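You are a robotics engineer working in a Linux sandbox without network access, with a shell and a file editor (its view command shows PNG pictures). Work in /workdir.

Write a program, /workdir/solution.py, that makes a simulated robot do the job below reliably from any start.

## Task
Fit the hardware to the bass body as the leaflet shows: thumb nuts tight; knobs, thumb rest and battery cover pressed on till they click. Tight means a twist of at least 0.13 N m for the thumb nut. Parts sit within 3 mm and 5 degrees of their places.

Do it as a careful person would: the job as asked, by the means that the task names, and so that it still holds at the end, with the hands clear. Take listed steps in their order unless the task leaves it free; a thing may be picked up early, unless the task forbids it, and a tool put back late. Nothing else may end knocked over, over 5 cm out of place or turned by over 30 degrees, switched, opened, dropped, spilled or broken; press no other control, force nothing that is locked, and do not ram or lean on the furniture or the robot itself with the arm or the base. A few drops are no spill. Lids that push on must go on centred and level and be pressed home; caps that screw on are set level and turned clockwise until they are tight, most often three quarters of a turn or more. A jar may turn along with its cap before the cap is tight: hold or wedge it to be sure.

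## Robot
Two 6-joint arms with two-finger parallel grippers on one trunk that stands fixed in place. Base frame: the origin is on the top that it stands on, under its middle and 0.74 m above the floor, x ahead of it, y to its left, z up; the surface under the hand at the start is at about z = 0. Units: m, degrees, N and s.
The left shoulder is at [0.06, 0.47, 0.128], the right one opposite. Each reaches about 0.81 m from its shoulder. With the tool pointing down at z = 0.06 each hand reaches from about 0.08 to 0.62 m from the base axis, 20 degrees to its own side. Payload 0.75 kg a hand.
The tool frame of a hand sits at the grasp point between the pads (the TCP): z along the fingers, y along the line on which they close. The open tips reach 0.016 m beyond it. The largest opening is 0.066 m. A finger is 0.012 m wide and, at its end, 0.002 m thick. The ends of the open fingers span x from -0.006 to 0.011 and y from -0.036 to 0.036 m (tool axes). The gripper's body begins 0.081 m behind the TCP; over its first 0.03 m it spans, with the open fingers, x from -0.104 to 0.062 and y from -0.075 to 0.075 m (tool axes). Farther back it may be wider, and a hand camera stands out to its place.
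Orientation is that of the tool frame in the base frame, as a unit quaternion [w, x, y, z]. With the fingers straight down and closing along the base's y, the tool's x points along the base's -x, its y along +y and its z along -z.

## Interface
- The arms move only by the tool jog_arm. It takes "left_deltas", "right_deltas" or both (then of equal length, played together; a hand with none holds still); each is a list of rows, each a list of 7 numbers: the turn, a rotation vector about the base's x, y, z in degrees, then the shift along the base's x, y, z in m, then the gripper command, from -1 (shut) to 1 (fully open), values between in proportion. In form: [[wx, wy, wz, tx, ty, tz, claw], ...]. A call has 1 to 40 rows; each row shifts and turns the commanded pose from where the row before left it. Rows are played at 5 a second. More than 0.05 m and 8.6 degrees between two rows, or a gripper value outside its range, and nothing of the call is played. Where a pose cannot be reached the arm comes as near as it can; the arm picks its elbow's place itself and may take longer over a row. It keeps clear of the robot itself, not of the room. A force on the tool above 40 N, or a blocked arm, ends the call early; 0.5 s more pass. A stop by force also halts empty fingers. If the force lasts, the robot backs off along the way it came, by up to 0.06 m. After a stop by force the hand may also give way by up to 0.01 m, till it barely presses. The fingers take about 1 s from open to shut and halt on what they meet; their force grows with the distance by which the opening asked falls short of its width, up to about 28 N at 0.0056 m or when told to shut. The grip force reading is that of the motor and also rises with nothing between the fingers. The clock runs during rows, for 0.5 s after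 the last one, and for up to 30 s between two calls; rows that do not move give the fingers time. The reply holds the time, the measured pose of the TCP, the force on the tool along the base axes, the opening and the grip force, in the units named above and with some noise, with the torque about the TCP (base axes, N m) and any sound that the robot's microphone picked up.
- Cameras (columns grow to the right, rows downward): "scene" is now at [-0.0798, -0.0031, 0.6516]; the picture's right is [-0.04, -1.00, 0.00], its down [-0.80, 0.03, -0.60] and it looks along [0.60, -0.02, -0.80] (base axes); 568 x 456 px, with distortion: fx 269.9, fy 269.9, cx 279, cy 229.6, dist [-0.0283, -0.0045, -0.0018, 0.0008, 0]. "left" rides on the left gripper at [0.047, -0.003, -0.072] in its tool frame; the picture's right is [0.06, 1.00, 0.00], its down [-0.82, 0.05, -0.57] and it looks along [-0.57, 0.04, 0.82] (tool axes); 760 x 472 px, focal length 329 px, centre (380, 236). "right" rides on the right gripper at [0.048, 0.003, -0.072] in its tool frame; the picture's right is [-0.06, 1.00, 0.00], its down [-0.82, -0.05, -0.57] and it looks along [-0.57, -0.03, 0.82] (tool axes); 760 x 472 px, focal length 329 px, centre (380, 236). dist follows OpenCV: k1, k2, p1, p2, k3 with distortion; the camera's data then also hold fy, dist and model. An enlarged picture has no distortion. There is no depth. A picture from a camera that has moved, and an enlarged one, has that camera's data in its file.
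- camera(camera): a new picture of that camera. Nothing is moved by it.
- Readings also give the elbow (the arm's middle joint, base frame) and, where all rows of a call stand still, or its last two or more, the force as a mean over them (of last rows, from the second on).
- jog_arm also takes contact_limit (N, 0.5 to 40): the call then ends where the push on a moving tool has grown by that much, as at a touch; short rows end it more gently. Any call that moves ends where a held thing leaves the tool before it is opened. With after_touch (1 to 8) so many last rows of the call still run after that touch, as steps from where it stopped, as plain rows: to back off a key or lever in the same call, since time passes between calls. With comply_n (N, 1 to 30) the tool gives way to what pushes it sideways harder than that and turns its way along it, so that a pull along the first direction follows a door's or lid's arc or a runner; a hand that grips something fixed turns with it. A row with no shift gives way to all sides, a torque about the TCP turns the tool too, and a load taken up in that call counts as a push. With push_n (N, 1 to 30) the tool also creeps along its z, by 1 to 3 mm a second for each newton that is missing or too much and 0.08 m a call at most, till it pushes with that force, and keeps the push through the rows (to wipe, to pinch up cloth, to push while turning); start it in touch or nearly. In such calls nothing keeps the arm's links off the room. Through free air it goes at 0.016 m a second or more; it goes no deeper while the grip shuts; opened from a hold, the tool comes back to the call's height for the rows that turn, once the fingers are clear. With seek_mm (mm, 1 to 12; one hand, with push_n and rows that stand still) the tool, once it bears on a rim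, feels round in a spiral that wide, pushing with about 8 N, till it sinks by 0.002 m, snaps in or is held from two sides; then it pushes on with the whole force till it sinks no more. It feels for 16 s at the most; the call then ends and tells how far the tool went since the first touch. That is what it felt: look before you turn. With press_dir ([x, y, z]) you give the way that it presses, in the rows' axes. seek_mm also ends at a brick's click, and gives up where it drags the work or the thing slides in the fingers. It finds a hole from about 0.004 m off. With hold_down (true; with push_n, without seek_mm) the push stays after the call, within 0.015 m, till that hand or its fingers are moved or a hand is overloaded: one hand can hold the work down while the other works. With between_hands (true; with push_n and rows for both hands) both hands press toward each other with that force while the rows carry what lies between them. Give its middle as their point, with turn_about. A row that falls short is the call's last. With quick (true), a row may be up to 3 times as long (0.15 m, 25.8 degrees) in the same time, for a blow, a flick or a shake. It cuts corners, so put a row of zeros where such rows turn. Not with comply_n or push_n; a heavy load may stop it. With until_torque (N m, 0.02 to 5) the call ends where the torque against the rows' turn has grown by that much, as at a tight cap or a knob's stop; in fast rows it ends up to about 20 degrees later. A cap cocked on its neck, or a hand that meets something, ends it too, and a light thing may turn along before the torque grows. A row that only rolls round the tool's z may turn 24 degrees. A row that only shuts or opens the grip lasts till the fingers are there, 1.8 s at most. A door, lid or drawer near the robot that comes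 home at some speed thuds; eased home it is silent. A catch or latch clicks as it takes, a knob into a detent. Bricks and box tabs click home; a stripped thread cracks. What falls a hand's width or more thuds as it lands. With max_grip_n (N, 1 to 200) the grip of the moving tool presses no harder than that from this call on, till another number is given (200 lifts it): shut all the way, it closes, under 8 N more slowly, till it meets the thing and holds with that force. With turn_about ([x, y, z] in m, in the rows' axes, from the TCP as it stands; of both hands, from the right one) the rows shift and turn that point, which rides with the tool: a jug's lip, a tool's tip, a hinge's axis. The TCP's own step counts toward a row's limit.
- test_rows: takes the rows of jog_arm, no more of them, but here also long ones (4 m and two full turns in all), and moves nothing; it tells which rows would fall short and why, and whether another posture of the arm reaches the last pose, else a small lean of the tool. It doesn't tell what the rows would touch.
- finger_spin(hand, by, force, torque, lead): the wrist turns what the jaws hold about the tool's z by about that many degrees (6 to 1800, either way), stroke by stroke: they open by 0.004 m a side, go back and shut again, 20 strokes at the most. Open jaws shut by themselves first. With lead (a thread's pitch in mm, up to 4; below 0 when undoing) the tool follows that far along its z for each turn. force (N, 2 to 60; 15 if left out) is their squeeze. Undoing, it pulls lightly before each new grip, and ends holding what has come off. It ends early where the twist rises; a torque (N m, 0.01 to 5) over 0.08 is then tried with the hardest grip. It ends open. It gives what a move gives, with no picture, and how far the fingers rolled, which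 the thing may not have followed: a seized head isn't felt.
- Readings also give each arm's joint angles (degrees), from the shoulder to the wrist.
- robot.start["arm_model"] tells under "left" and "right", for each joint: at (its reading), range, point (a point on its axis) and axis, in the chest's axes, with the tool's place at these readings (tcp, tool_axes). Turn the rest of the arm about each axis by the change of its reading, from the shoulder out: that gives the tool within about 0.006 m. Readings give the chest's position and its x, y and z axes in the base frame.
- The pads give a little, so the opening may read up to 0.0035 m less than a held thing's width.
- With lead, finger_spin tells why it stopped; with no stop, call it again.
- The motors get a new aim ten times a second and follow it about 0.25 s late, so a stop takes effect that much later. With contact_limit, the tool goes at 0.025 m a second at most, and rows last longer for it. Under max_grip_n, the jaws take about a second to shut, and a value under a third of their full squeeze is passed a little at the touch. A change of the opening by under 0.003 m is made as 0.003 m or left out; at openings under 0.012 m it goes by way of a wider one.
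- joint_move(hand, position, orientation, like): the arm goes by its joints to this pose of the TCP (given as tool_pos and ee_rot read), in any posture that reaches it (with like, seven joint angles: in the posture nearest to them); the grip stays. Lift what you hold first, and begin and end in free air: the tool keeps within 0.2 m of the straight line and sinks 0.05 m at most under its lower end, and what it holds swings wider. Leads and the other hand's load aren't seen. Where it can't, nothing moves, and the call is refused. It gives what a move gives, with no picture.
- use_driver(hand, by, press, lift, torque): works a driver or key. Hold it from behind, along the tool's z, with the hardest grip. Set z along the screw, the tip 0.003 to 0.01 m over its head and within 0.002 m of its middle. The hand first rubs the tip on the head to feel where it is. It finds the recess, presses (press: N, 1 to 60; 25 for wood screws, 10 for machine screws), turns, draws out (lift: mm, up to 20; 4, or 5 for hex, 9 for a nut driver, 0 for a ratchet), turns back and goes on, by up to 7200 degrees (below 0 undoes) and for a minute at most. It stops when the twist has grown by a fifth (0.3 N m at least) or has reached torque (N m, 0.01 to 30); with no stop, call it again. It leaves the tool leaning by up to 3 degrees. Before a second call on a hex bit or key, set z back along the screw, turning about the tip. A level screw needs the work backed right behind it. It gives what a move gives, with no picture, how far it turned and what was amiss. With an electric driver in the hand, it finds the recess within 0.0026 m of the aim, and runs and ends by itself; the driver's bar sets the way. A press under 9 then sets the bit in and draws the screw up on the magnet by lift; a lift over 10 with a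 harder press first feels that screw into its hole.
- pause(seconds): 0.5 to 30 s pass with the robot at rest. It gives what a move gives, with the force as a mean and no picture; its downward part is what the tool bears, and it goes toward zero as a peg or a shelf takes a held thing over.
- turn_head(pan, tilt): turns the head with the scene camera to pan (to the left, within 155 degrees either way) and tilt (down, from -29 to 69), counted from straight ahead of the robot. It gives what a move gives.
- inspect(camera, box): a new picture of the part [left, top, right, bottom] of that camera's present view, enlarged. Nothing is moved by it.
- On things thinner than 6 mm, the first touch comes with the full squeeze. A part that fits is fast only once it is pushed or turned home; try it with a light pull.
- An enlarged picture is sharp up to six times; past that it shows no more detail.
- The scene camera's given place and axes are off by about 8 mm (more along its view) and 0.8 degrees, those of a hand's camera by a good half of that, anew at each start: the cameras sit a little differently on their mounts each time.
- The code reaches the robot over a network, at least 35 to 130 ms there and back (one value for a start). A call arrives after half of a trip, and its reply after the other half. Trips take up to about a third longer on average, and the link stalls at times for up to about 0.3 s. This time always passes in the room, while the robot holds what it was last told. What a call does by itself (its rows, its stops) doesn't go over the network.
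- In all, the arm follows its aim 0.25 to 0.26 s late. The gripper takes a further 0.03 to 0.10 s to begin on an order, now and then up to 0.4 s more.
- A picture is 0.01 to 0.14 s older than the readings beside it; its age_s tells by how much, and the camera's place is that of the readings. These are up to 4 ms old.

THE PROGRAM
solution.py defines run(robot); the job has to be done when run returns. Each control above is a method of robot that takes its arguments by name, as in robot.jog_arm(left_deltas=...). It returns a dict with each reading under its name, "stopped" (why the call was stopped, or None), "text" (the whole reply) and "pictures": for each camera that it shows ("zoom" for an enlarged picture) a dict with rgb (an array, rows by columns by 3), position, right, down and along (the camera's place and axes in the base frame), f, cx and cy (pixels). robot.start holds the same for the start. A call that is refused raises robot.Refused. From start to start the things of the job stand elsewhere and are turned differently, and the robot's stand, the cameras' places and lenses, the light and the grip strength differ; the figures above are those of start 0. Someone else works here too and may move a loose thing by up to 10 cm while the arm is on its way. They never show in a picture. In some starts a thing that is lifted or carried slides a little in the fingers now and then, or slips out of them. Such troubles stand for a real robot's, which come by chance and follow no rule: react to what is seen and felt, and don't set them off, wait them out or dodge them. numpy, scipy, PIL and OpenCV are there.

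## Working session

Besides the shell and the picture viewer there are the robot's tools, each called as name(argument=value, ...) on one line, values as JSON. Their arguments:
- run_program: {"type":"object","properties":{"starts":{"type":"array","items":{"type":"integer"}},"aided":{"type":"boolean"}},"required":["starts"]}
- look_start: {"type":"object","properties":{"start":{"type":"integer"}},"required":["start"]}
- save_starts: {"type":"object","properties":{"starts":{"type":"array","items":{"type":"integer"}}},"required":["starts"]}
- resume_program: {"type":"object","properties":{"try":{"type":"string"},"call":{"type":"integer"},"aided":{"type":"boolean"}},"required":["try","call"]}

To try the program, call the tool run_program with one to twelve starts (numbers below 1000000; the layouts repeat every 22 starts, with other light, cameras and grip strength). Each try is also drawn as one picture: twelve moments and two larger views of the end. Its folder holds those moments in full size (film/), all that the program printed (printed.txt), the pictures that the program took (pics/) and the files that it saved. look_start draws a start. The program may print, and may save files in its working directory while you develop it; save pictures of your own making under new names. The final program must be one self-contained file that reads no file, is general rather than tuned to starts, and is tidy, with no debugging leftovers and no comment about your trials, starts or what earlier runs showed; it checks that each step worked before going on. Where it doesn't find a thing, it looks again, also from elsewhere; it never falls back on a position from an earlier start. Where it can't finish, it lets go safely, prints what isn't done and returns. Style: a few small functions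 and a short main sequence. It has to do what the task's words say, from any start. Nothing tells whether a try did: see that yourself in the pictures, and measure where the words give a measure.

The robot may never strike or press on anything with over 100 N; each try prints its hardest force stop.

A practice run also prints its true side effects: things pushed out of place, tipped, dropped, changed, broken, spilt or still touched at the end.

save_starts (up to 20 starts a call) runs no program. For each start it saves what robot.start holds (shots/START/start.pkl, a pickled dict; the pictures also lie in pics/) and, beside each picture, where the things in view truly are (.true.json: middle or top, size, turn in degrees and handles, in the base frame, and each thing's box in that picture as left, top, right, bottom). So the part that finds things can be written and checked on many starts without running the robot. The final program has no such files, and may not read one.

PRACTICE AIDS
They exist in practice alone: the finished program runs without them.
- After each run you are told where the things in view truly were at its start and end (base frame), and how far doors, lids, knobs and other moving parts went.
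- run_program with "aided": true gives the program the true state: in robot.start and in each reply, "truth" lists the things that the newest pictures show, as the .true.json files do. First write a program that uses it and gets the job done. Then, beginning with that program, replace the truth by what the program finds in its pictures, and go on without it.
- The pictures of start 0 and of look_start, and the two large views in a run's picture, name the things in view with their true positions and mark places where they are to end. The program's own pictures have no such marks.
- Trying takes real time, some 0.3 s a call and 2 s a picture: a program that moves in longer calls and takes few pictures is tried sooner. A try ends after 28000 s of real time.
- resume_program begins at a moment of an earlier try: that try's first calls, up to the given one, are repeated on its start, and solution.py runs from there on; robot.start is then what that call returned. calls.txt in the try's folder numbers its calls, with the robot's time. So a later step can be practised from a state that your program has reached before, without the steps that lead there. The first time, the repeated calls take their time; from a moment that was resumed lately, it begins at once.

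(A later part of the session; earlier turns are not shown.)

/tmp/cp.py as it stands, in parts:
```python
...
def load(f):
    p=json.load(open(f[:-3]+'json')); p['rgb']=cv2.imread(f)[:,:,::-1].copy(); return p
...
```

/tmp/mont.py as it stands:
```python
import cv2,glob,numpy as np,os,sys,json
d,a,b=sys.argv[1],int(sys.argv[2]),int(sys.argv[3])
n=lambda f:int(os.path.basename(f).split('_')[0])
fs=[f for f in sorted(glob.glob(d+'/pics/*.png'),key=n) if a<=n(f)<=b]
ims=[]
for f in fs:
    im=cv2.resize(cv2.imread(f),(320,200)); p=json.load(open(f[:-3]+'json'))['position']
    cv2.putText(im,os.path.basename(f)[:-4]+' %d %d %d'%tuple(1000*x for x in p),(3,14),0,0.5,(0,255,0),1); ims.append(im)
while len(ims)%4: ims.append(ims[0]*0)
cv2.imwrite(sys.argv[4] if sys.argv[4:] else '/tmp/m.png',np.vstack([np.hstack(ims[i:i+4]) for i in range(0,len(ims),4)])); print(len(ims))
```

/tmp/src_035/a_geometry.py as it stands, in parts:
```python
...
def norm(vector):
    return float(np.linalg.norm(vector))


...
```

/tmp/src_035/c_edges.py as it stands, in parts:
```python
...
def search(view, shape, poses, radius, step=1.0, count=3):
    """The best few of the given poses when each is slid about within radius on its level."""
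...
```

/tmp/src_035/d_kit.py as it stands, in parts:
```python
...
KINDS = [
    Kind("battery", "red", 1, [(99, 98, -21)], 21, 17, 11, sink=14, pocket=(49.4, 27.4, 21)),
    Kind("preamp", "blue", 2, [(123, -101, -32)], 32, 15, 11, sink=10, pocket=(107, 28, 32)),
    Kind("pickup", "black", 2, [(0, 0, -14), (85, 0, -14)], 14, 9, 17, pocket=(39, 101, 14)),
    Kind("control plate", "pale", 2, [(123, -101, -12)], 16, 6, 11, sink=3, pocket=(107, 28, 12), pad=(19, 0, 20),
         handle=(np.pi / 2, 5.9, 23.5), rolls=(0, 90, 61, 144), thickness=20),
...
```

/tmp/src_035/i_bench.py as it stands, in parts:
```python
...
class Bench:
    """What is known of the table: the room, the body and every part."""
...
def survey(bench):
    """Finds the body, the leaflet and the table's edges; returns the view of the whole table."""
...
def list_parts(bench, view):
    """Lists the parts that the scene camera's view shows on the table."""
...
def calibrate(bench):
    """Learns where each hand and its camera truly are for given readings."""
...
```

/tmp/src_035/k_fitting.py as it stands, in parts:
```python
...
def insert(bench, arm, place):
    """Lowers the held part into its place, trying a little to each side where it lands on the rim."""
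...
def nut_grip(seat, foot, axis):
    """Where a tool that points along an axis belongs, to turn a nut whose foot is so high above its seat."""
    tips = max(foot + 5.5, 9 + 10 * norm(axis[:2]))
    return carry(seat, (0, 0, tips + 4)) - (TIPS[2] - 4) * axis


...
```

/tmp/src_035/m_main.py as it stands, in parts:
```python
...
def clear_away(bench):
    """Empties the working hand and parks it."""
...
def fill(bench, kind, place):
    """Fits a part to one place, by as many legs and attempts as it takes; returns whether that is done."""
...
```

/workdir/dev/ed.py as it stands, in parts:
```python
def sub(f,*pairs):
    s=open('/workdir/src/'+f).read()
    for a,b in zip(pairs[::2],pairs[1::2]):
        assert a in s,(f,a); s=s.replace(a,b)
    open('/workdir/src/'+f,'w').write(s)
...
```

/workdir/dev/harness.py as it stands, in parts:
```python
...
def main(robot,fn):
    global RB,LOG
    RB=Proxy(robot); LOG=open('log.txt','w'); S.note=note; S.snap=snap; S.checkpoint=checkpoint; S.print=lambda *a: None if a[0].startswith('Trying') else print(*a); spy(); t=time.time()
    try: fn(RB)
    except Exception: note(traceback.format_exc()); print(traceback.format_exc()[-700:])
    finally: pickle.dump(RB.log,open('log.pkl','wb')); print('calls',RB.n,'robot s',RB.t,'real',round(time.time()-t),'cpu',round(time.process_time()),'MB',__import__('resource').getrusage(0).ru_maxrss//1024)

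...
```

View /tmp/m.png

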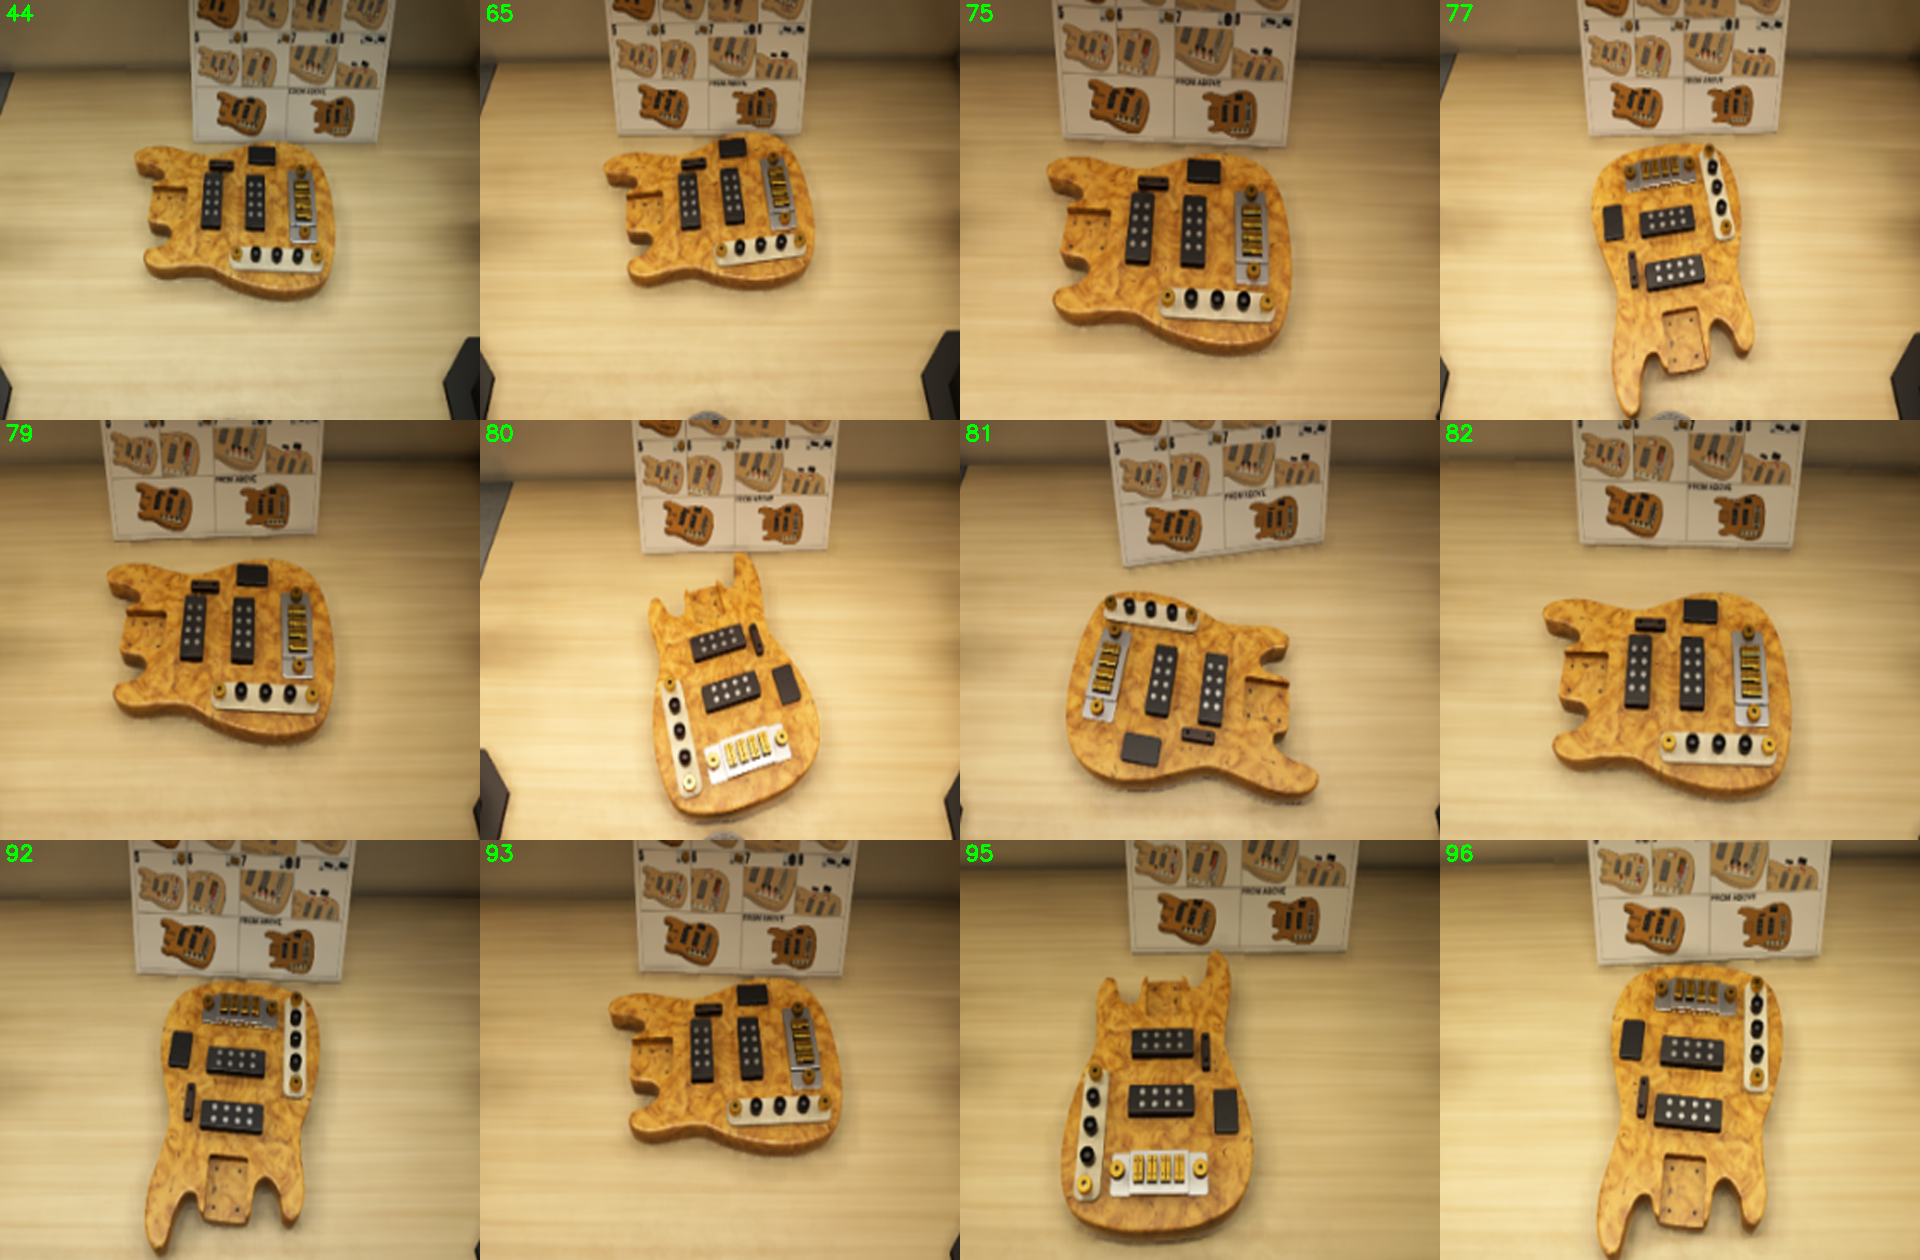

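```bash
cd /workdir && python3 - <<'E'
import glob,os,json
n=lambda f:int(os.path.basename(f).split('_')[0])
for s in (77,80,96,92):
    print(s,' | '.join('%d%s %d %d %d'%(n(f),os.path.basename(f).split('_')[1][0],*[1000*x for x in json.load(open(f))['position']]) for f in sorted(glob.glob(f'/workdir/runs/035_start{s}/pics/*.json'),key=n) if {77:560,80:520,96:640,92:690}[s]<=n(f)<={77:900,80:860,96:900,92:800}[s] and ('zoom' not in f)))
E
grep -n "CK 8" -A110 runs/032_start55/log.txt | cut -c1-170 | head -120
```

```text
77 562r 373 -32 146 | 567r 436 5 169 | 570r 391 -6 176 | 580r 439 4 142 | 587r 461 -17 160 | 589r 461 -17 160 | 593r 455 -107 200 | 595r 456 -107 201 | 611r 397 -85 194 | 613r 397 -85 194 | 616r 400 -79 167 | 625r 433 10 142 | 630r 432 11 139 | 634r 432 11 138 | 641r 432 10 141 | 645r 431 9 141 | 649r 431 9 140 | 656r 367 -19 163 | 659r 375 -6 167 | 688r 394 9 165 | 707r 340 -372 184 | 719l 221 120 232 | 721l 155 -11 236 | 726r 302 -411 186 | 746r 339 -307 193 | 774l 417 126 169 | 781l 415 129 146 | 789l 415 129 149 | 794l 417 133 148 | 799l 418 133 144 | 804l 450 71 163 | 807l 434 115 176 | 815l 447 61 144 | 819l 446 62 142 | 823l 446 62 142 | 827l 446 62 142 | 831l 446 62 142 | 835l 445 63 142 | 839l 445 64 142 | 846l 353 70 165 | 849l 353 71 170 | 864l 352 77 164 | 874r 355 -5 162 | 878r 359 -4 145 | 888r 358 -5 135 | 892r 356 -4 160
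80 524r 133 88 148 | 530r 182 19 167 | 533r 98 8 186 | 543r 132 87 148 | 550r 180 10 169 | 553r 99 9 188 | 562r 133 86 146 | 568r 182 10 167 | 571r 98 7 189 | 578r 133 86 146 | 585r 181 7 169 | 588r 99 3 183 | 596r 133 84 147 | 602r 179 7 170 | 605r 93 8 185 | 613r 132 81 145 | 620r 180 4 167 | 623r 93 8 184 | 630r 133 79 144 | 636r 135 78 164 | 639r 97 5 181 | 649r 132 78 144 | 656r 181 2 167 | 659r 92 5 183 | 667r 133 77 145 | 673r 180 0 166 | 676r 94 3 182 | 684r 133 76 144 | 694r 182 -2 169 | 697r 94 1 186 | 704r 133 73 146 | 710r 178 -3 165 | 713r 93 1 187 | 720r 133 72 146 | 726r 178 -3 166 | 729r 94 0 182 | 738r 133 71 144 | 747r 179 -4 167 | 750r 93 -2 183 | 757r 133 70 145 | 763r 180 -6 167 | 766r 94 -2 182 | 774r 134 68 146 | 779r 132 67 139 | 788r 96 48 164 | 791r 90 29 175 | 812r 93 -1 190 | 815r 86 14 172 | 829r 88 26 167 | 854r 117 -97 180 | 857r 118 -102 156 | 860r 117 -101 151
96 649r 426 -144 154 | 679l 438 58 169 | 682l 442 53 150 | 687l 443 53 144 | 692l 455 -3 157 | 696l 443 51 195 | 710l 376 73 178 | 713l 386 58 167 | 726l 353 39 182 | 729l 366 42 162 | 745l 411 86 178 | 748l 410 65 166 | 764r 366 -44 181 | 769l 367 16 153 | 779l 459 -11 138 | 787l 460 -11 144 | 792l 459 -11 139 | 799l 460 -11 142 | 803l 458 -8 139 | 812l 458 -7 138 | 818l 450 -3 168 | 821l 450 46 178 | 829l 457 -6 142 | 835l 399 60 164 | 838l 368 12 169 | 852l 368 16 164 | 866r 368 -65 173 | 870r 365 -60 148 | 874r 365 -61 139 | 878r 365 -60 156 | 889r 407 -91 170 | 894r 408 -91 151 | 900r 407 -91 140
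92 697l 448 86 169 | 700l 446 88 147 | 707l 446 89 143 | 712l 483 23 159 | 716l 450 83 172 | 722l 484 20 145 | 726l 484 21 142 | 730l 483 21 145 | 734l 483 21 145 | 738l 483 21 143 | 742l 483 21 142 | 747l 483 21 141 | 753l 407 5 166 | 756l 402 12 165 | 784l 392 35 171 | 796r 388 -33 155 | 799r 390 -31 146
312:406 814s CK 8
313-406 814s LEG thumb nut right 20.20 32.00 relay (669.3 -290.0 0.0 -120.0°) (241.5 -116.9 0.0 -60.0°) 5.73
314-408 822s   sight thumb nut 0.77 0.36 1.00 [ 0.13 -0.05 -0.06] [-0.67 -0.71  2.25]
315-409 825s   settle 0 [ 0.2   0.12 -0.28] [-0.62 -0.19 -1.31]
316-410 827s   down [-0.08 -0.36  0.23] [ 1.51 -0.3   2.19]
317-411 828s   grip 19.40 20.20 31.20 [-0.17 -0.02  0.33] [ 0.41 -0.78  1.9 ]
318-414 835s   held 0.86 0.87 0.75 [ 0.06 -0.56  0.02] [-0.09  0.17  0.93] [0.23 0.52 0.11] [0.12 0.11 1.15]
319-416 841s   settle 1 [-0.1   0.16 -0.09] [-0.55 -0.78 -1.52]
320-417 843s   laid [ 0.26 -0.21 -0.06] [0.07 1.49 0.78]
321-419 846s LEG thumb nut right 20.20 0.00 fit (241.6 -115.4 0.0 89.9°) (429.3 -35.8 45.0 28.9°) 0.26
322-421 853s   sight thumb nut 0.77 0.25 1.00 [-0.24 -0.02 -0.06] [-0.67 -0.81  2.98]
323-422 856s   settle 0 [ 0.28  0.14 -0.4 ] [ 0.04 -0.34 -1.1 ]
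324-423 858s   down [-0.07  0.11 -0.2 ] [ 0.69 -0.53 -0.02]
325-424 859s   grip 19.70 20.20 31.00 [-0.14  0.09 -0.18] [ 0.79 -0.82  0.18]
326-427 866s   body 227 [ 0.03  0.03 -0.  ] [0.19 0.27 0.25]
327-428 866s   held 0.91 0.91 0.81 [ 0.05  0.73 -0.02] [-0.61  0.18  2.19] [ 0.09  0.66 -0.05] [-0.69  0.17  2.3 ]
328-429 870s   settle 0 [ 0.27 -0.26 -0.15] [0.66 0.99 1.38]
329-430 870s   body 221 [0.05 0.04 0.  ] [-0.2  -0.04  0.4 ]
330-431 872s   settle 0 [ 0.1  -0.02  0.09] [0.19 0.26 1.28]
331-431 872s   aimed (0, 0) [ 0.1  -0.02  0.09] [0.19 0.26 1.28]
332-432 874s   pushed [-0.04 -0.13 -0.12] [-0.4  -0.15  6.63] [-3.6, -6.8, -0.1]
333-433 874s   body 222 [-0.01 -0.   -0.07] [0.01 0.04 0.09]
334-434 874s   held 0.93 0.93 0.82 [0.07 0.45 0.12] [-0.08 -0.02  0.28] [0.11 0.5  0.28] [-0.05 -0.03  0.26]
335-434 874s   IN 6.52 [-0.26  0.27 -0.17] [-0.25  0.04  6.47]
336-435 877s   stroke 5.82 19.20 [-0.08, 0.24, 0.02] 159.63 False (429.0 -35.8 73.1 73.7°)
337-438 880s   body 164 [-0.16 -0.08 -0.03] [ 0.05 -0.01 -0.49]
338-439 880s   fitted thumb nut 0.85 0.87 [ 1.05  0.1  -0.02] [0.25 0.33 6.09]
339-441 884s   body 99 [0.07 0.02 0.04] [0.11 0.03 0.27]
340-444 892s   settle 2 [-0.   -0.15 -0.22] [ 0.57  0.46 -1.84]
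341-445 894s   down [0.18 0.26 0.26] [ 0.19 -0.25  0.95]
342-446 895s   grip 19.10 [0.3  0.13 0.26] [ 0.43 -0.22  1.26]
343-446 895s   roll -160.00 160.00 0.32
344-448 897s   stroke 5.64 19.20 [-0.1, 0.19, 0.0] 159.54 False (429.1 -35.3 70.6 73.7°)
345-449 897s   body 113 [0.08 0.06 0.23] [-0.58 -1.01  0.33]
346-449 897s   after [-0.01 -0.63  1.11]
347-450 902s   regrip [0. 0. 0.] [-1.52 -0.89  4.08]
348-452 907s   stroke 4.76 19.40 [-0.06, 0.24, 0.01] 159.12 False (429.0 -36.0 68.5 73.9°)
349-453 907s   body 110 [ 0.05 -0.01 -0.28] [0.07 0.17 0.34]
350-453 907s   after [-0.16 -0.61  2.6 ]
351-454 912s   regrip [0. 0. 0.] [-0.52 -0.63  3.43]
352-456 916s   stroke 3.87 19.20 [-0.14, 0.19, 0.04] 159.10 False (428.1 -37.5 68.8 73.8°)
353-457 916s   body 112 [ 0.03  0.03 -0.29] [-0.47 -0.1   0.25]
354-457 916s   after [-0.01 -0.12  1.22]
355-458 921s   regrip [0. 0. 0.] [-1.33 -0.51  2.03]
356-460 926s   stroke 2.99 19.40 [0.15, 0.05, -0.01] 158.95 False (427.5 -38.3 68.7 73.9°)
357-461 926s   body 116 [ 0.08  0.02 -0.17] [-0.53 -0.7   0.39]
358-461 926s   after [-0.14 -0.58  1.06]
359-462 930s   regrip [0. 0. 0.] [-0.65 -1.85  1.04]
360-464 936s   stroke 2.11 19.20 [-0.09, 0.19, 0.03] 158.92 False (427.4 -38.2 72.2 73.9°)
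361-465 936s   body 113 [ 0.09 -0.02 -0.24] [0.06 0.46 0.28]
362-465 936s   after [-0.29 -0.9  -2.37]
363-466 940s   regrip [0. 0. 0.] [-1.22 -1.63 -2.37]
364-468 945s   stroke 1.22 19.40 [-0.17, 0.24, 0.03] 158.92 False (426.0 -40.3 68.2 73.9°)
365-469 945s   body 106 [-0.05  0.04 -0.24] [-1.04 -0.89  0.34]
366-469 945s   after [-0.2  -0.44  1.64]
367-472 948s   lifted [-0.21 -0.55  0.34]
368-473 952s   regrip [0. 0. 0.] [-1.19 -0.89 -2.95]
369-475 962s   stroke 0.34 19.00 [-0.06, 0.24, 0.05] 159.14 False (425.3 -41.2 69.0 73.7°)
370-476 962s   body 117 [ 0.01  0.   -0.53] [-0.24  0.23  0.28]
371-476 962s   after [-0.28 -0.87  0.79]
372-477 967s   regrip [0. 0. 0.] [-1.38 -1.76 -2.74]
373-479 971s    > jog_arm stopped in row 5 (right hand): the torque grew by the amount asked 
374-479 971s   stroke 0.24 19.00 [0.08, -0.05, -0.07] -124.97 True (426.7 -41.9 72.8 -2.1°)
375-482 974s   body 292 [ 0.01 -0.01 -0.09] [-0.09  0.27  0.25]
376-483 974s   fitted thumb nut 0.83 1.00 [ 0.91 -0.17  0.01] [0.38 0.18 1.01]
377-485 977s   body 398 [ 0.   -0.04  0.03] [-0.04 -0.02  0.  ]
378-487 983s   settle 1 [0.08 0.18 0.07] [ 0.57 -0.13 -0.18]
379-488 984s   down [-0.43 -0.01  0.1 ] [-0.33 -0.44 -3.25]
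380-489 986s   down [0.05 0.07 0.02] [-0.45  0.65  0.31]
381-490 987s   grip 19.20 [ 0.36  0.21 -0.09] [-0.69  0.64  2.45]
382-494 992s   tighten True 4 [0.0, 0.19, 0.17, 0.23] 19.20
383-497 995s   body 326 [-0.11 -0.04 -0.06] [-0.09 -0.11  0.04]
384-498 995s   fitted thumb nut 0.89 1.00 [-0.26 -0.21  0.02] [ 0.25 -0.27  0.59]
385-498 995s CK 9
386-498 995s LEG thumb nut right 20.20 0.00 relay (318.6 -479.9 0.0 -0.1°) (256.2 -58.5 40.0 0.0°) 1.97
387-500 1001s   sight thumb nut 0.80 0.27 1.00 [ 0.03  0.19 -0.  ] [-0.23 -0.01  2.16]
388-502 1007s   settle 1 [ 0.13  0.01 -0.  ] [-0.26  0.55  0.32]
389-503 1009s   down [-0.15 -0.05 -0.55] [ 0.1  -1.77 -0.04]
390-504 1010s   grip 19.70 20.20 30.70 [-0.13 -0.04 -0.28] [ 0.13 -1.77  0.29]
391-507 1017s   held 0.91 0.91 0.82 [0.17 0.49 0.04] [0.03 0.13 1.22] [0.19 0.51 0.1 ] [0.02 0.12 1.24]
392-508 1020s   settle 0 [-0.14  0.08 -0.02] [-0.58  0.57 -1.07]
393-509 1022s   laid [ 0.24 -0.2  -0.03] [0.55 0.49 0.49]
394-511 1025s LEG thumb nut left 20.20 0.00 fit (256.7 -58.0 40.0 -0.0°) (430.3 73.5 45.0 -122.8°) 0.00
395-514 1035s   sight thumb nut 0.83 0.27 1.00 [-0.21  0.79 -0.41] [-0.9  -0.61  1.75]
396-515 1038s   settle 0 [0.06 0.18 0.19] [ 0.27  0.31 -1.85]
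397-516 1040s   down [-0.    0.07  0.11] [-1.    0.1  -1.21]
398-517 1041s   grip 19.60 20.20 30.90 [-0.11  0.01 -0.05] [-0.77  0.14  0.37]
399-520 1049s   body 229 [-0.11  0.03  0.08] [-0.2  -0.3  -0.29]
400-521 1049s   held 0.92 0.92 0.81 [-0.04  0.51  0.03] [-0.2   0.23  0.45] [-0.04  0.57  0.09] [-0.17  0.23  0.43]
401-524 1058s   settle 2 [-0.1   0.25  0.07] [ 0.49 -0.54 -1.3 ]
402-525 1058s   body 152 [-0.08  0.04 -0.08] [-0.26  0.28  0.18]
403-531 1074s   settle 5 [0.02 0.05 0.08] [ 0.09 -0.08 -0.53]
404-531 1074s   aimed (0, 0) [0.02 0.05 0.08] [ 0.09 -0.08 -0.53]
405-532 1076s   pushed [-0.17 -0.15 -0.21] [0.49 0.18 6.12] [1.6, -1.8, 10.9]
406-533 1076s   body 158 [-0.04  0.05 -0.08] [-0.01  0.18 -0.38]
407-534 1076s   held 0.93 0.94 0.81 [0.23 0.47 0.05] [ 0.1  -0.04  0.08] [0.25 0.56 0.05] [ 0.16 -0.04  0.03]
408-534 1076s   IN 6.64 [ 0.31 -0.22 -0.18] [0.45 0.36 6.59]
409-535 1078s   stroke 5.97 19.20 [0.2, 0.09, -0.01] 159.27 False (430.0 73.7 71.7 -27.0°)
410-538 1082s   body 372 [-0.06  0.14  0.06] [ 0.23 -0.21  0.17]
411-539 1082s   fitted thumb nut 0.85 1.00 [-0.16 -0.32  0.  ] [0.1  0.01 5.95]
412-541 1086s   body 324 [-0.08  0.08  0.05] [-0.06 -0.1  -0.02]
413-545 1097s   settle 3 [-0.   -0.12  0.02] [-0.34  0.01  0.09]
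414-546 1099s   down [ 0.03 -0.09  0.04] [-0.22 -0.35 -0.2 ]
415-547 1100s   grip 19.50 [-0.01 -0.12  0.04] [-0.11 -0.38  0.1 ]
416-547 1100s   roll -160.00 160.00 0.12
417-549 1102s   stroke 5.75 19.40 [0.15, 0.12, 0.01] 159.12 False (430.2 73.3 71.0 -27.2°)
418-550 1102s   body 167 [-0.06  0.1   0.28] [ 0.25 -1.05 -0.15]
419-550 1102s   after [-0.22 -0.02  0.18]
420-551 1107s   regrip [0. 0. 0.] [ 0.38 -1.    0.1 ]
421-553 1112s   stroke 4.87 19.40 [-0.18, -0.14, 0.03] 159.49 False (429.3 73.8 70.8 -27.6°)
422-554 1112s   body 158 [-0.07  0.1  -0.01] [ 0.05 -0.08  0.21]
```

```bash
cd /workdir && python3 - <<'E'
import cv2,glob,numpy as np,os
ims=[]
for f in sorted(glob.glob('runs/035_start77/film/*'))[4:]:
    im=cv2.imread(f); h,w=im.shape[:2]
    im=cv2.resize(im[int(.2*h):int(.78*h),int(.3*w):int(.7*w)],(400,363),interpolation=cv2.INTER_CUBIC); cv2.putText(im,os.path.basename(f),(5,20),0,0.7,(0,255,0),2); ims.append(im)
cv2.imwrite('/tmp/m2.png',np.vstack([np.hstack(ims[i:i+4]) for i in (0,4)]))
import json
n=lambda f:int(os.path.basename(f).split('_')[0])
print(' | '.join('%d%s %d %d %d'%(n(f),os.path.basename(f).split('_')[1][0],*[1000*x for x in json.load(open(f))['position']]) for f in sorted(glob.glob(f'/workdir/runs/035_start77/pics/*.json'),key=n) if 300<=n(f)<=562 and ('zoom' not in f)))
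E
python3 /tmp/mont.py runs/035_start77 560 620 /tmp/m.png
```

```text
300r 424 -39 126 | 313r 254 -65 167 | 319r 255 -66 150 | 322r 255 -66 145 | 327r 254 -67 151 | 338r 253 -66 145 | 343r 313 -25 160 | 346r 265 -42 174 | 355r 314 -26 144 | 360r 314 -24 144 | 364r 313 -25 142 | 368r 312 -25 142 | 372r 312 -25 142 | 377r 312 -26 142 | 381r 311 -26 143 | 387r 314 -121 162 | 391r 326 -113 170 | 416r 299 -121 162 | 429r 399 -95 169 | 432r 398 -96 153 | 435r 398 -95 146 | 440r 462 -34 169 | 443r 411 -43 180 | 451r 465 -32 144 | 457r 489 -56 170 | 460r 404 -102 192 | 467r 463 -34 146 | 472r 463 -36 143 | 476r 463 -36 142 | 480r 463 -37 143 | 484r 462 -39 144 | 488r 462 -38 143 | 496r 395 -84 162 | 499r 392 -93 164 | 524r 391 -71 157 | 552r 372 -27 164 | 556r 373 -33 150 | 562r 373 -32 146
20
```

View /tmp/m2.png

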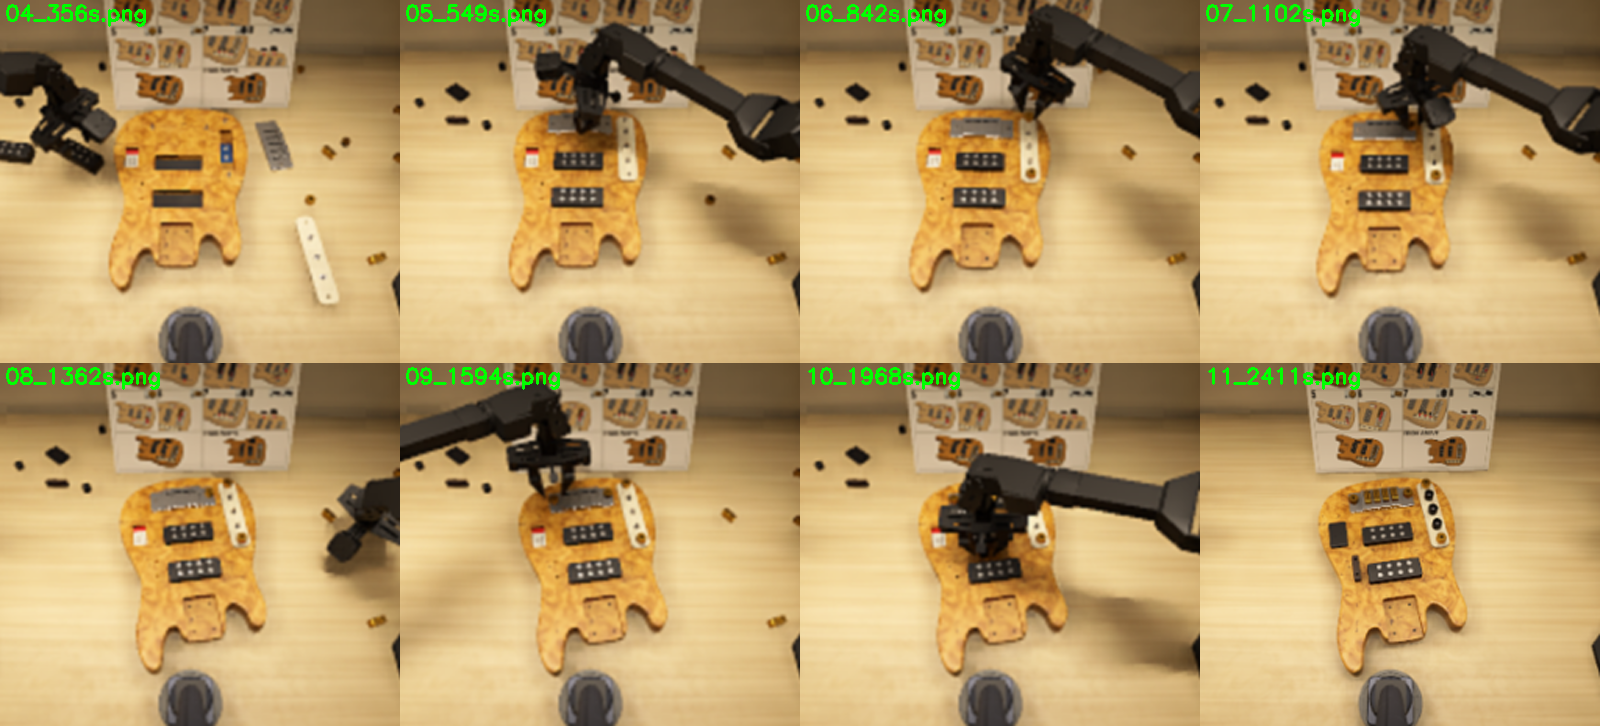

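```bash
cd /workdir && python3 - <<'E'
import glob,re,numpy as np,collections
Z=collections.defaultdict(list); XY=[]; grips=[]
for f in glob.glob('runs/03[02]_start*/log.txt'):
    i=0; g=0; ck=0
    for l in open(f):
        if ' CK ' in l:
            if g: grips.append((g,f.split('/')[1],ck))
            g=0; ck=int(l.split()[-1])
        if '  roll ' in l: i=0; g+=1
        m=re.search(r'regrip \[.*?\] \[(.*?)\]',l)
        if m: v=np.array(m[1].split(),float); Z[min(i,6)].append(v[2]); XY.append(v[:2]); i+=1
for k in sorted(Z): print(k,len(Z[k]),np.percentile(Z[k],[0,5,25,50,75,95,100]).round(1))
print(np.percentile(np.linalg.norm(XY,axis=1),[50,90,99]).round(1),np.mean(XY,0))
print(sorted(grips)[::-1][:12],len(grips))
E
grep -n '"thumb nut"\|"bridge plate"' -A2 src/d_kit.py | head -14
cd dev && python3 - <<'E'
from ed import *
sub('k_fitting.py','tips = max(foot + 5.5, 9 + 10 * norm(axis[:2]))','tips = max(foot + 7.5, 9 + 10 * norm(axis[:2]))')
E
cd .. && python3 dev/lint.py && cat > solution.py <<'E'
import sys,os; sys.path.insert(0,'/workdir/dev')
import harness as H
def part(rb):
    S=H.S; b=S.Bench(rb); view=S.survey(b); S.calibrate(b); S.list_parts(b,view)
    for k in S.KINDS[2:6]:
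        for p in k.places:
            if not S.fill(b,k,p): print('FAILED',k.name); return
    S.clear_away(b)
def run(robot):
    H.S.TIME_ALLOWED=1700
    H.main(robot,part)
E
```

```text
0 72 [-6.7 -4.1 -0.3  0.8  2.2  6.9  7.8]
1 61 [-5.8 -3.7 -1.6 -0.2  0.3  2.8  4.8]
2 58 [-4.7 -3.  -1.4 -0.6  0.2  2.2  3.3]
3 57 [-3.8 -2.5 -0.9 -0.5  0.1  1.9  2.3]
4 54 [-6.4 -2.8 -0.8 -0.2  0.3  1.5  2.2]
5 53 [-5.  -2.3 -0.4 -0.   0.5  1.4  1.9]
6 52 [-8.6 -3.4 -0.7  0.3  0.6  1.2  3.9]
[0.8 1.9 5.8] [-0.06941032 -0.1260688 ]
[(17, '030_start34', 8), (5, '032_start58', 8), (2, '032_start74', 9), (2, '030_start41', 9), (2, '030_start34', 9), (2, '030_start23', 9), (1, '032_start74', 8), (1, '032_start74', 7), (1, '032_start74', 6), (1, '032_start73', 9), (1, '032_start73', 8), (1, '032_start73', 7)] 56
34:    "bridge plate": Shape([block(52, 138, 4.5, 0, 5, 0.5), block(52, 84, 2.5, 5, 12, 0.7)],
35-                          [circle(6.6, 5, 0, y) for y in (-58, 58)] + [loop(30.8, 14.8, 0, 12, 0, y) for y in STRINGS]),
36:    "thumb nut": Shape([post(13.5, 0, 3.9),
37-                        np.vstack([circle(13.5, 3.9), circle(19.2, 4.9), post(20.2, 6, 14.6), circle(19, 16)])],
38-                       [circle(6.8, 16), circle(19, 16)], [circle(6.8, 0), circle(13.5, 0), circle(19.2, 4.9)]),
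--
105:    Kind("bridge plate", "pale", 2, [(177, 0, 0)], 13, 6, 3, handle=(0, 42.2, 7), rolls=(0, 90, 180), thickness=12),
106:    Kind("thumb nut", "brass", 0, [(51, -101, 8), (195, -101, 8), (177, -58, 5), (177, 58, 5)], 8, 7, 5.5,
107-         fixing="screw"),
108:    Kind("saddle", "brass", 2, [(177, y, 5) for y in STRINGS], 7, 4, 9, pocket=(30.8, 14.8, 7), plate="bridge plate"),
109-    Kind("knob", "black", 0, [(123 + x, -101, 10.5) for x in SHAFTS], 9.5, 8, 5, fixing="click", plate="control plate"),
110-    Kind("thumb rest", "black", 2, [(15, 70, 0)], 8, 5, 5, fixing="click", two_faced=True),
unused: ['misses', 'crease', 'shortfall', 'misses', 'would_scrape']
long: []
```

```bash
cd /workdir && awk '/CK 8/,/CK 9/' runs/030_start34/log.txt | grep -v "body \|settle\|held\|fitted" | cut -c1-150 | sed -n 8,60p; echo ....; awk '/CK 8/,/CK 9/' runs/032_start58/log.txt | grep -v "body \|settle\|held\|fitted" | cut -c1-150 | sed -n 8,60p; grep -n "class Relief" -A75 src/h_plan.py; grep -n "def finger_points" -A12 src/*.py
```

```text
495 979s   IN 6.82 [-0.3  -0.02  0.04] [ 0.01 -0.4   6.78]
496 982s   stroke 5.72 19.40 [-0.17, -0.13, 0.04] 157.42 False (144.1 32.1 70.8 103.0°)
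506 1000s   down [ 0.19 -0.07  0.11] [ 0.36  0.54 -0.73]
507 1001s   grip 19.30 [0.07 0.17 0.16] [1.16 0.03 0.12]
507 1001s   roll -70.00 160.00 0.18
509 1004s   stroke 5.40 19.40 [-0.18, -0.12, 0.06] 157.09 False (143.9 32.3 72.3 103.7°)
510 1004s   after [-0.43 -0.78  0.08]
511 1008s   regrip [0. 0. 0.] [ 0.42 -2.13  6.42]
520 1023s   down [0.22 0.12 0.09] [-0.75 -0.62 -0.29]
521 1024s   grip 19.70 [0.09 0.05 0.05] [-0.4  -0.55  1.99]
521 1024s   roll -70.00 160.00 0.10
523 1028s   stroke 5.08 19.40 [-0.25, -0.05, 0.02] 157.70 False (144.1 30.7 69.7 102.9°)
524 1028s   after [-0.55  0.38  2.7 ]
527 1031s   lifted [ 0.1  -0.62  1.98]
528 1034s   regrip [0. 0. 0.] [ 3.53 -1.58  6.7 ]
536 1047s   down [ 0.13  0.   -0.  ] [ 0.85  0.27 -0.36]
537 1048s   grip 19.60 [0.12 0.25 0.02] [ 1.04  0.22 -0.1 ]
537 1048s   roll -70.00 160.00 0.28
539 1051s   stroke 4.76 19.40 [-0.24, -0.06, 0.02] 157.41 False (143.3 31.5 71.8 103.4°)
540 1051s   after [-0.23 -1.57  0.17]
541 1054s   regrip [0. 0. 0.] [ 5.48 -2.1   7.54]
549 1067s   down [0.18 0.03 0.2 ] [1.49 1.07 1.45]
550 1068s   grip 19.40 [0.22 0.02 0.19] [1.67 1.04 1.77]
550 1068s   roll -70.00 160.00 0.22
552 1071s   stroke 4.45 19.40 [-0.2, -0.04, -0.04] 157.63 False (143.0 30.5 70.1 103.1°)
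553 1071s   after [-0.08 -2.2   1.3 ]
554 1075s   regrip [0. 0. 0.] [ 5.64 -2.3   6.91]
565 1095s   down [-0.14 -0.01  0.08] [-0.01 -0.28 -1.14]
566 1096s   grip 19.70 [ 0.47 -0.15  0.05] [0.63 0.16 2.12]
566 1096s   roll -70.00 160.00 0.49
568 1099s   stroke 4.12 19.40 [-0.21, -0.11, 0.06] 158.02 False (143.3 29.0 69.9 102.8°)
569 1099s   after [-0.25 -0.94  1.42]
570 1103s   regrip [0. 0. 0.] [ 6.35 -2.32  7.76]
581 1124s   down [ 0.2  -0.05  0.04] [0.73 0.06 2.31]
582 1124s   grip 19.70 [0.22 0.2  0.15] [ 1.01 -0.1   2.45]
582 1124s   roll -70.00 160.00 0.30
584 1127s   stroke 3.80 19.40 [-0.21, 0.02, 0.01] 158.19 False (142.9 28.5 67.5 102.6°)
585 1127s   after [-0.32 -1.08  3.49]
588 1131s   lifted [-0.18 -0.01  2.87]
597 1146s   down [0.08 0.24 0.37] [-1.1   0.4  -0.36]
598 1147s   grip 19.40 [-0.07  0.08  0.37] [ 0.2  -0.25 -0.01]
598 1147s   roll -70.00 160.00 0.11
600 1150s   stroke 3.48 19.40 [-0.21, -0.07, -0.01] 157.69 False (143.2 26.4 70.5 103.0°)
601 1150s   after [-0.62  0.9   0.38]
602 1154s   regrip [0. 0. 0.] [ 4.85 -2.1   6.89]
613 1174s   down [ 0.07 -0.05  0.11] [ 0.63 -0.14 -0.04]
614 1174s   grip 19.70 [0.   0.15 0.12] [ 0.3  -0.31  0.5 ]
614 1174s   roll -70.00 160.00 0.15
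616 1177s   stroke 3.16 19.40 [-0.13, -0.13, 0.01] 157.66 False (143.0 26.6 69.2 103.2°)
617 1177s   after [-0.46 -0.04  1.62]
620 1181s   lifted [0.47 0.83 2.62]
629 1196s   down [ 0.13  0.04 -0.08] [0.56 0.16 0.59]
630 1197s   grip 19.60 [ 0.15  0.03 -0.08] [0.65 0.03 0.86]
....
434 896s   IN 6.47 [0.07 0.37 0.  ] [-0.26  0.15  6.42]
435 899s   stroke 6.05 19.30 [0.15, 0.16, 0.0] 159.90 False (135.8 49.4 72.4 105.6°)
445 918s   down [0.19 0.2  0.11] [-0.49  0.38 -0.09]
446 919s   grip 19.70 [0.19 0.09 0.06] [0.63 0.19 0.42]
446 919s   roll -80.00 160.00 0.21
448 922s   stroke 5.70 19.30 [-0.25, 0.16, 0.09] 160.16 False (136.0 48.8 71.4 105.0°)
449 922s   after [0.3  0.54 1.15]
450 926s   regrip [0. 0. 0.] [-1.72  1.35 -4.33]
451 928s   regrip [0. 0. 0.] [-1.42  1.26 -2.  ]
453 933s   stroke 5.04 19.30 [-0.2, 0.12, -0.01] 159.19 False (136.0 49.2 71.8 105.5°)
454 933s   after [ 0.07  0.02 -0.18]
455 937s   regrip [0. 0. 0.] [ 0.   -1.2  -1.59]
457 943s   stroke 4.37 20.20 [-0.08, 0.12, 0.02] 159.08 False (136.4 49.2 69.8 105.6°)
458 943s   after [0.05 0.56 1.27]
459 947s   regrip [0. 0. 0.] [ 0.72  0.62 -0.55]
461 951s   stroke 3.71 19.30 [-0.2, 0.09, -0.02] 158.93 False (136.3 48.6 71.0 105.7°)
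462 951s   after [ 0.05  0.86 -0.43]
463 955s   regrip [0. 0. 0.] [-0.03 -0.07 -1.11]
465 960s   stroke 3.05 19.30 [-0.2, 0.07, 0.01] 158.91 False (136.2 49.1 66.9 105.6°)
466 960s   after [0.07 0.32 3.47]
469 964s   lifted [ 0.35 -0.39  0.64]
470 968s   regrip [0. 0. 0.] [-0.14  0.66 -4.96]
471 969s   regrip [0. 0. 0.] [ 0.25 -1.21 -4.4 ]
481 987s   down [-0.1   0.02 -0.26] [ 0.36 -0.15  0.88]
482 988s   grip 19.70 [-0.07  0.02 -0.25] [ 0.16 -0.09  1.11]
482 988s   roll -80.00 160.00 0.07
484 990s   stroke 2.70 20.20 [-0.23, 0.15, 0.04] 159.74 False (136.0 49.4 68.7 105.3°)
485 990s   after [0.28 0.21 1.7 ]
488 994s   lifted [-0.28 -0.64  0.52]
489 998s   regrip [0. 0. 0.] [-0.77  0.76 -6.44]
490 999s   regrip [0. 0. 0.] [-0.27 -1.3  -4.  ]
499 1015s   down [0.25 0.1  0.45] [ 0.11  0.53 -0.47]
500 1016s   grip 19.10 [0.45 0.06 0.43] [0.5  0.67 1.35]
500 1016s   roll -80.00 160.00 0.46
502 1018s   stroke 2.36 19.30 [-0.21, 0.08, 0.02] 159.44 False (135.9 50.2 68.2 105.7°)
503 1018s   after [ 0.64 -0.7   1.89]
506 1022s   lifted [0.3  0.49 1.33]
507 1026s   regrip [0. 0. 0.] [-0.14 -0.01 -6.69]
508 1027s   regrip [0. 0. 0.] [ 1.23 -0.51 -5.75]
518 1046s   down [ 0.01  0.02 -0.19] [ 0.27  0.   -1.16]
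519 1047s   grip 19.70 [0.06 0.03 0.01] [-0.05  0.13 -0.78]
519 1047s   roll -80.00 160.00 0.06
521 1050s   stroke 2.01 19.50 [-0.27, 0.12, 0.06] 160.01 False (136.2 48.7 69.5 105.1°)
522 1050s   after [0.08 0.91 0.7 ]
523 1054s   regrip [0. 0. 0.] [-1.67  0.26 -4.31]
524 1056s   regrip [0. 0. 0.] [ 0.5  -1.16 -3.71]
534 1074s   down [ 0.02  0.04 -0.13] [-0.59  0.23  0.04]
535 1075s   grip 19.70 [-0.   -0.09 -0.19] [-0.08  0.12  0.55]
535 1075s   roll -80.00 160.00 0.09
537 1077s   stroke 1.66 20.20 [-0.29, 0.11, 0.03] 159.50 False (136.0 49.5 69.6 105.5°)
538 1077s   after [0.27 0.24 0.75]
539 1081s   regrip [0. 0. 0.] [-1.11  0.58 -3.69]
540 1083s   regrip [0. 0. 0.] [-0.61  0.32 -2.38]
28:class Relief:
29-    """All that the arms must keep clear of: a map of heights, and the tall things that stand around it."""
30-    CORNER, CELL, SHAPE = np.array([-400.0, -900.0]), 1.5, (1200, 900)
31-
32-    def __init__(self, table, leaflet, body, parts):
33-        self.table, self.leaflet, self.height = table, leaflet, np.zeros(self.SHAPE, np.float32)
34-        self.lay(loop(2000, 400, 0, 0, 0, table[1] + 195), 2)
35-        rim = carry(body, np.insert(BODY_RIM, 2, -1, axis=1))
36-        for side in zip(rim, np.roll(rim, 1, 0)):
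37-            self.add(np.array(side), 3)
38-        self.lay(rim, BODY_TOP)
39-        for mouth, depth in POCKETS + [NECK_POCKET, (BODY_SLOPE, 1)]:
40-            self.lay(carry(body, mouth), BODY_TOP - depth, lower=True)
41-        for stud in STUDS:
42-            self.add(carry(body, stud), 1)
43-        for solid in ROBOT_FEET:
44-            self.add(solid, 5)
45-        for part in parts:
46-            for solid in part.kind.shape.solids:
47-                self.add(carry(part.pose, solid), 3 if part.place is None else 0.3)
48-
49-    def lay(self, points, height, lower=False):
50-        mask = np.zeros(self.SHAPE, np.uint8)
51-        paint(mask, points, self.CORNER, self.CELL, 1)
52-        self.height[(mask > 0) & ((self.height > height) | (not lower))] = height
53-
54-    def add(self, solid, margin):
55-        plan = solid[:, None, :2] + margin * circle(2, 0)[:, :2]
56-        hull = cv2.convexHull(plan.reshape(-1, 2).astype(np.float32))[:, 0]
57-        low = np.clip(np.floor((hull.min(0) - self.CORNER) / self.CELL).astype(int), 0, None)
58-        high = np.ceil((hull.max(0) - self.CORNER) / self.CELL).astype(int) + 1
59-        window = self.height[low[1]:high[1], low[0]:high[0]]
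60-        mask = np.zeros(window.shape, np.uint8)
61-        if mask.size:
62-            paint(mask, hull, self.CORNER + low * self.CELL, self.CELL, 1)
63-            np.maximum(window, mask * np.float32(solid[:, 2].max()), out=window)
64-
65-    def under(self, points):
66-        cells = np.rint((points[..., :2] - self.CORNER) / self.CELL).astype(int)
67-        return self.height[np.clip(cells[..., 1], 0, self.SHAPE[0] - 1), np.clip(cells[..., 0], 0, self.SHAPE[1] - 1)]
68-
69-    def above(self, points):
70-        """The least height of some points over the map."""
71-        return (points[..., 2] - self.under(points)).min(-1)
72-
73-    def room(self, points):
74-        """How near some points may still come to the robot's mast, the walls and the leaflet."""
75-        x, y, z = np.moveaxis(points, -1, 0)
76-        back, side, _ = np.moveaxis(carry(inverse(self.leaflet), points), -1, 0)
77-        mast = np.hypot(np.maximum(x - 20, 0), np.maximum(np.abs(y) - 20, 0)) - 27
78-        leaflet = np.maximum.reduce([z / 2 - 0.87 * back, np.abs(side) - 212, z - 262]) - 10
79-        return np.minimum.reduce([mast, leaflet, y - self.table[0] - 15, self.table[2] - x - 15]).min(-1)
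80-
81-    def clear_by(self, points):
82-        """The lesser of height and room; room has a margin in it already, so it counts double."""
83-        return np.minimum(self.above(points), 2 * self.room(points))
84-
85-    def clearance(self, arm, joints, load):
86-        """How clear of everything the arm's links, its hand, and the points of a load are."""
87-        tool = forward(arm.shoulder, joints)[0]
88-        hand = carry(tool, HAND_POINTS)
89-        rail = hand[..., :len(RAIL_POINTS), :]
90-        off_shoulder = (np.linalg.norm(rail[..., :2] - arm.shoulder[:2], axis=-1)
91-                        - np.interp(rail[..., 2], (130, 230, 270), (111, 80, 0)))
92-        points = np.concatenate([hand - 6 * UP, link_points(arm, joints), carry(tool, load)], -2)
93-        return np.minimum(off_shoulder.min(-1), self.clear_by(points))
94-
95-    def cramp(self, arm, tools):
96-        """A cost for tool poses that leave the arm little room to come and go."""
97-        links = self.room(link_points(arm, arm.solve(backed_off(tools, 45))))
98-        room = np.minimum(links + 15, self.room(carry(tools, HAND_POINTS)))
99-        return np.where(links > 2, np.maximum(40 - room, 0) / 30, np.inf)
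100-
101-    def lack_of_grain(self, tools):
102-        """A cost for tool poses from which the hand's camera sees little of the body's bare top."""
103-        patches = carry(tools, SEEN_POINTS)[..., None, :] + lattice((-9, 9), (-9, 9), (0, 0), pitch=18)
src/h_plan.py:17:def finger_points(opening):
src/h_plan.py-18-    return np.vstack([wedge[:4] + share * (wedge[[6, 4, 7, 5]] - wedge[:4])
src/h_plan.py-19-                      for wedge in fingers(opening) for share in (0, 0.1, 0.2, 0.35, 0.6)] + knuckles(opening))
src/h_plan.py-20-
src/h_plan.py-21-
src/h_plan.py-22-def link_points(arm, joints):
src/h_plan.py-23-    bend, elbow, wrist = forward(arm.shoulder, joints)[1]
src/h_plan.py-24-    links = np.stack([bend, elbow, wrist, (2 * elbow + wrist) / 3, (elbow + 2 * wrist) / 3], -2)
src/h_plan.py-25-    return (links[..., None, :] + LINK_POINTS).reshape(links.shape[:-2] + (25, 3))
src/h_plan.py-26-
src/h_plan.py-27-
src/h_plan.py-28-class Relief:
src/h_plan.py-29-    """All that the arms must keep clear of: a map of heights, and the tall things that stand around it."""
```

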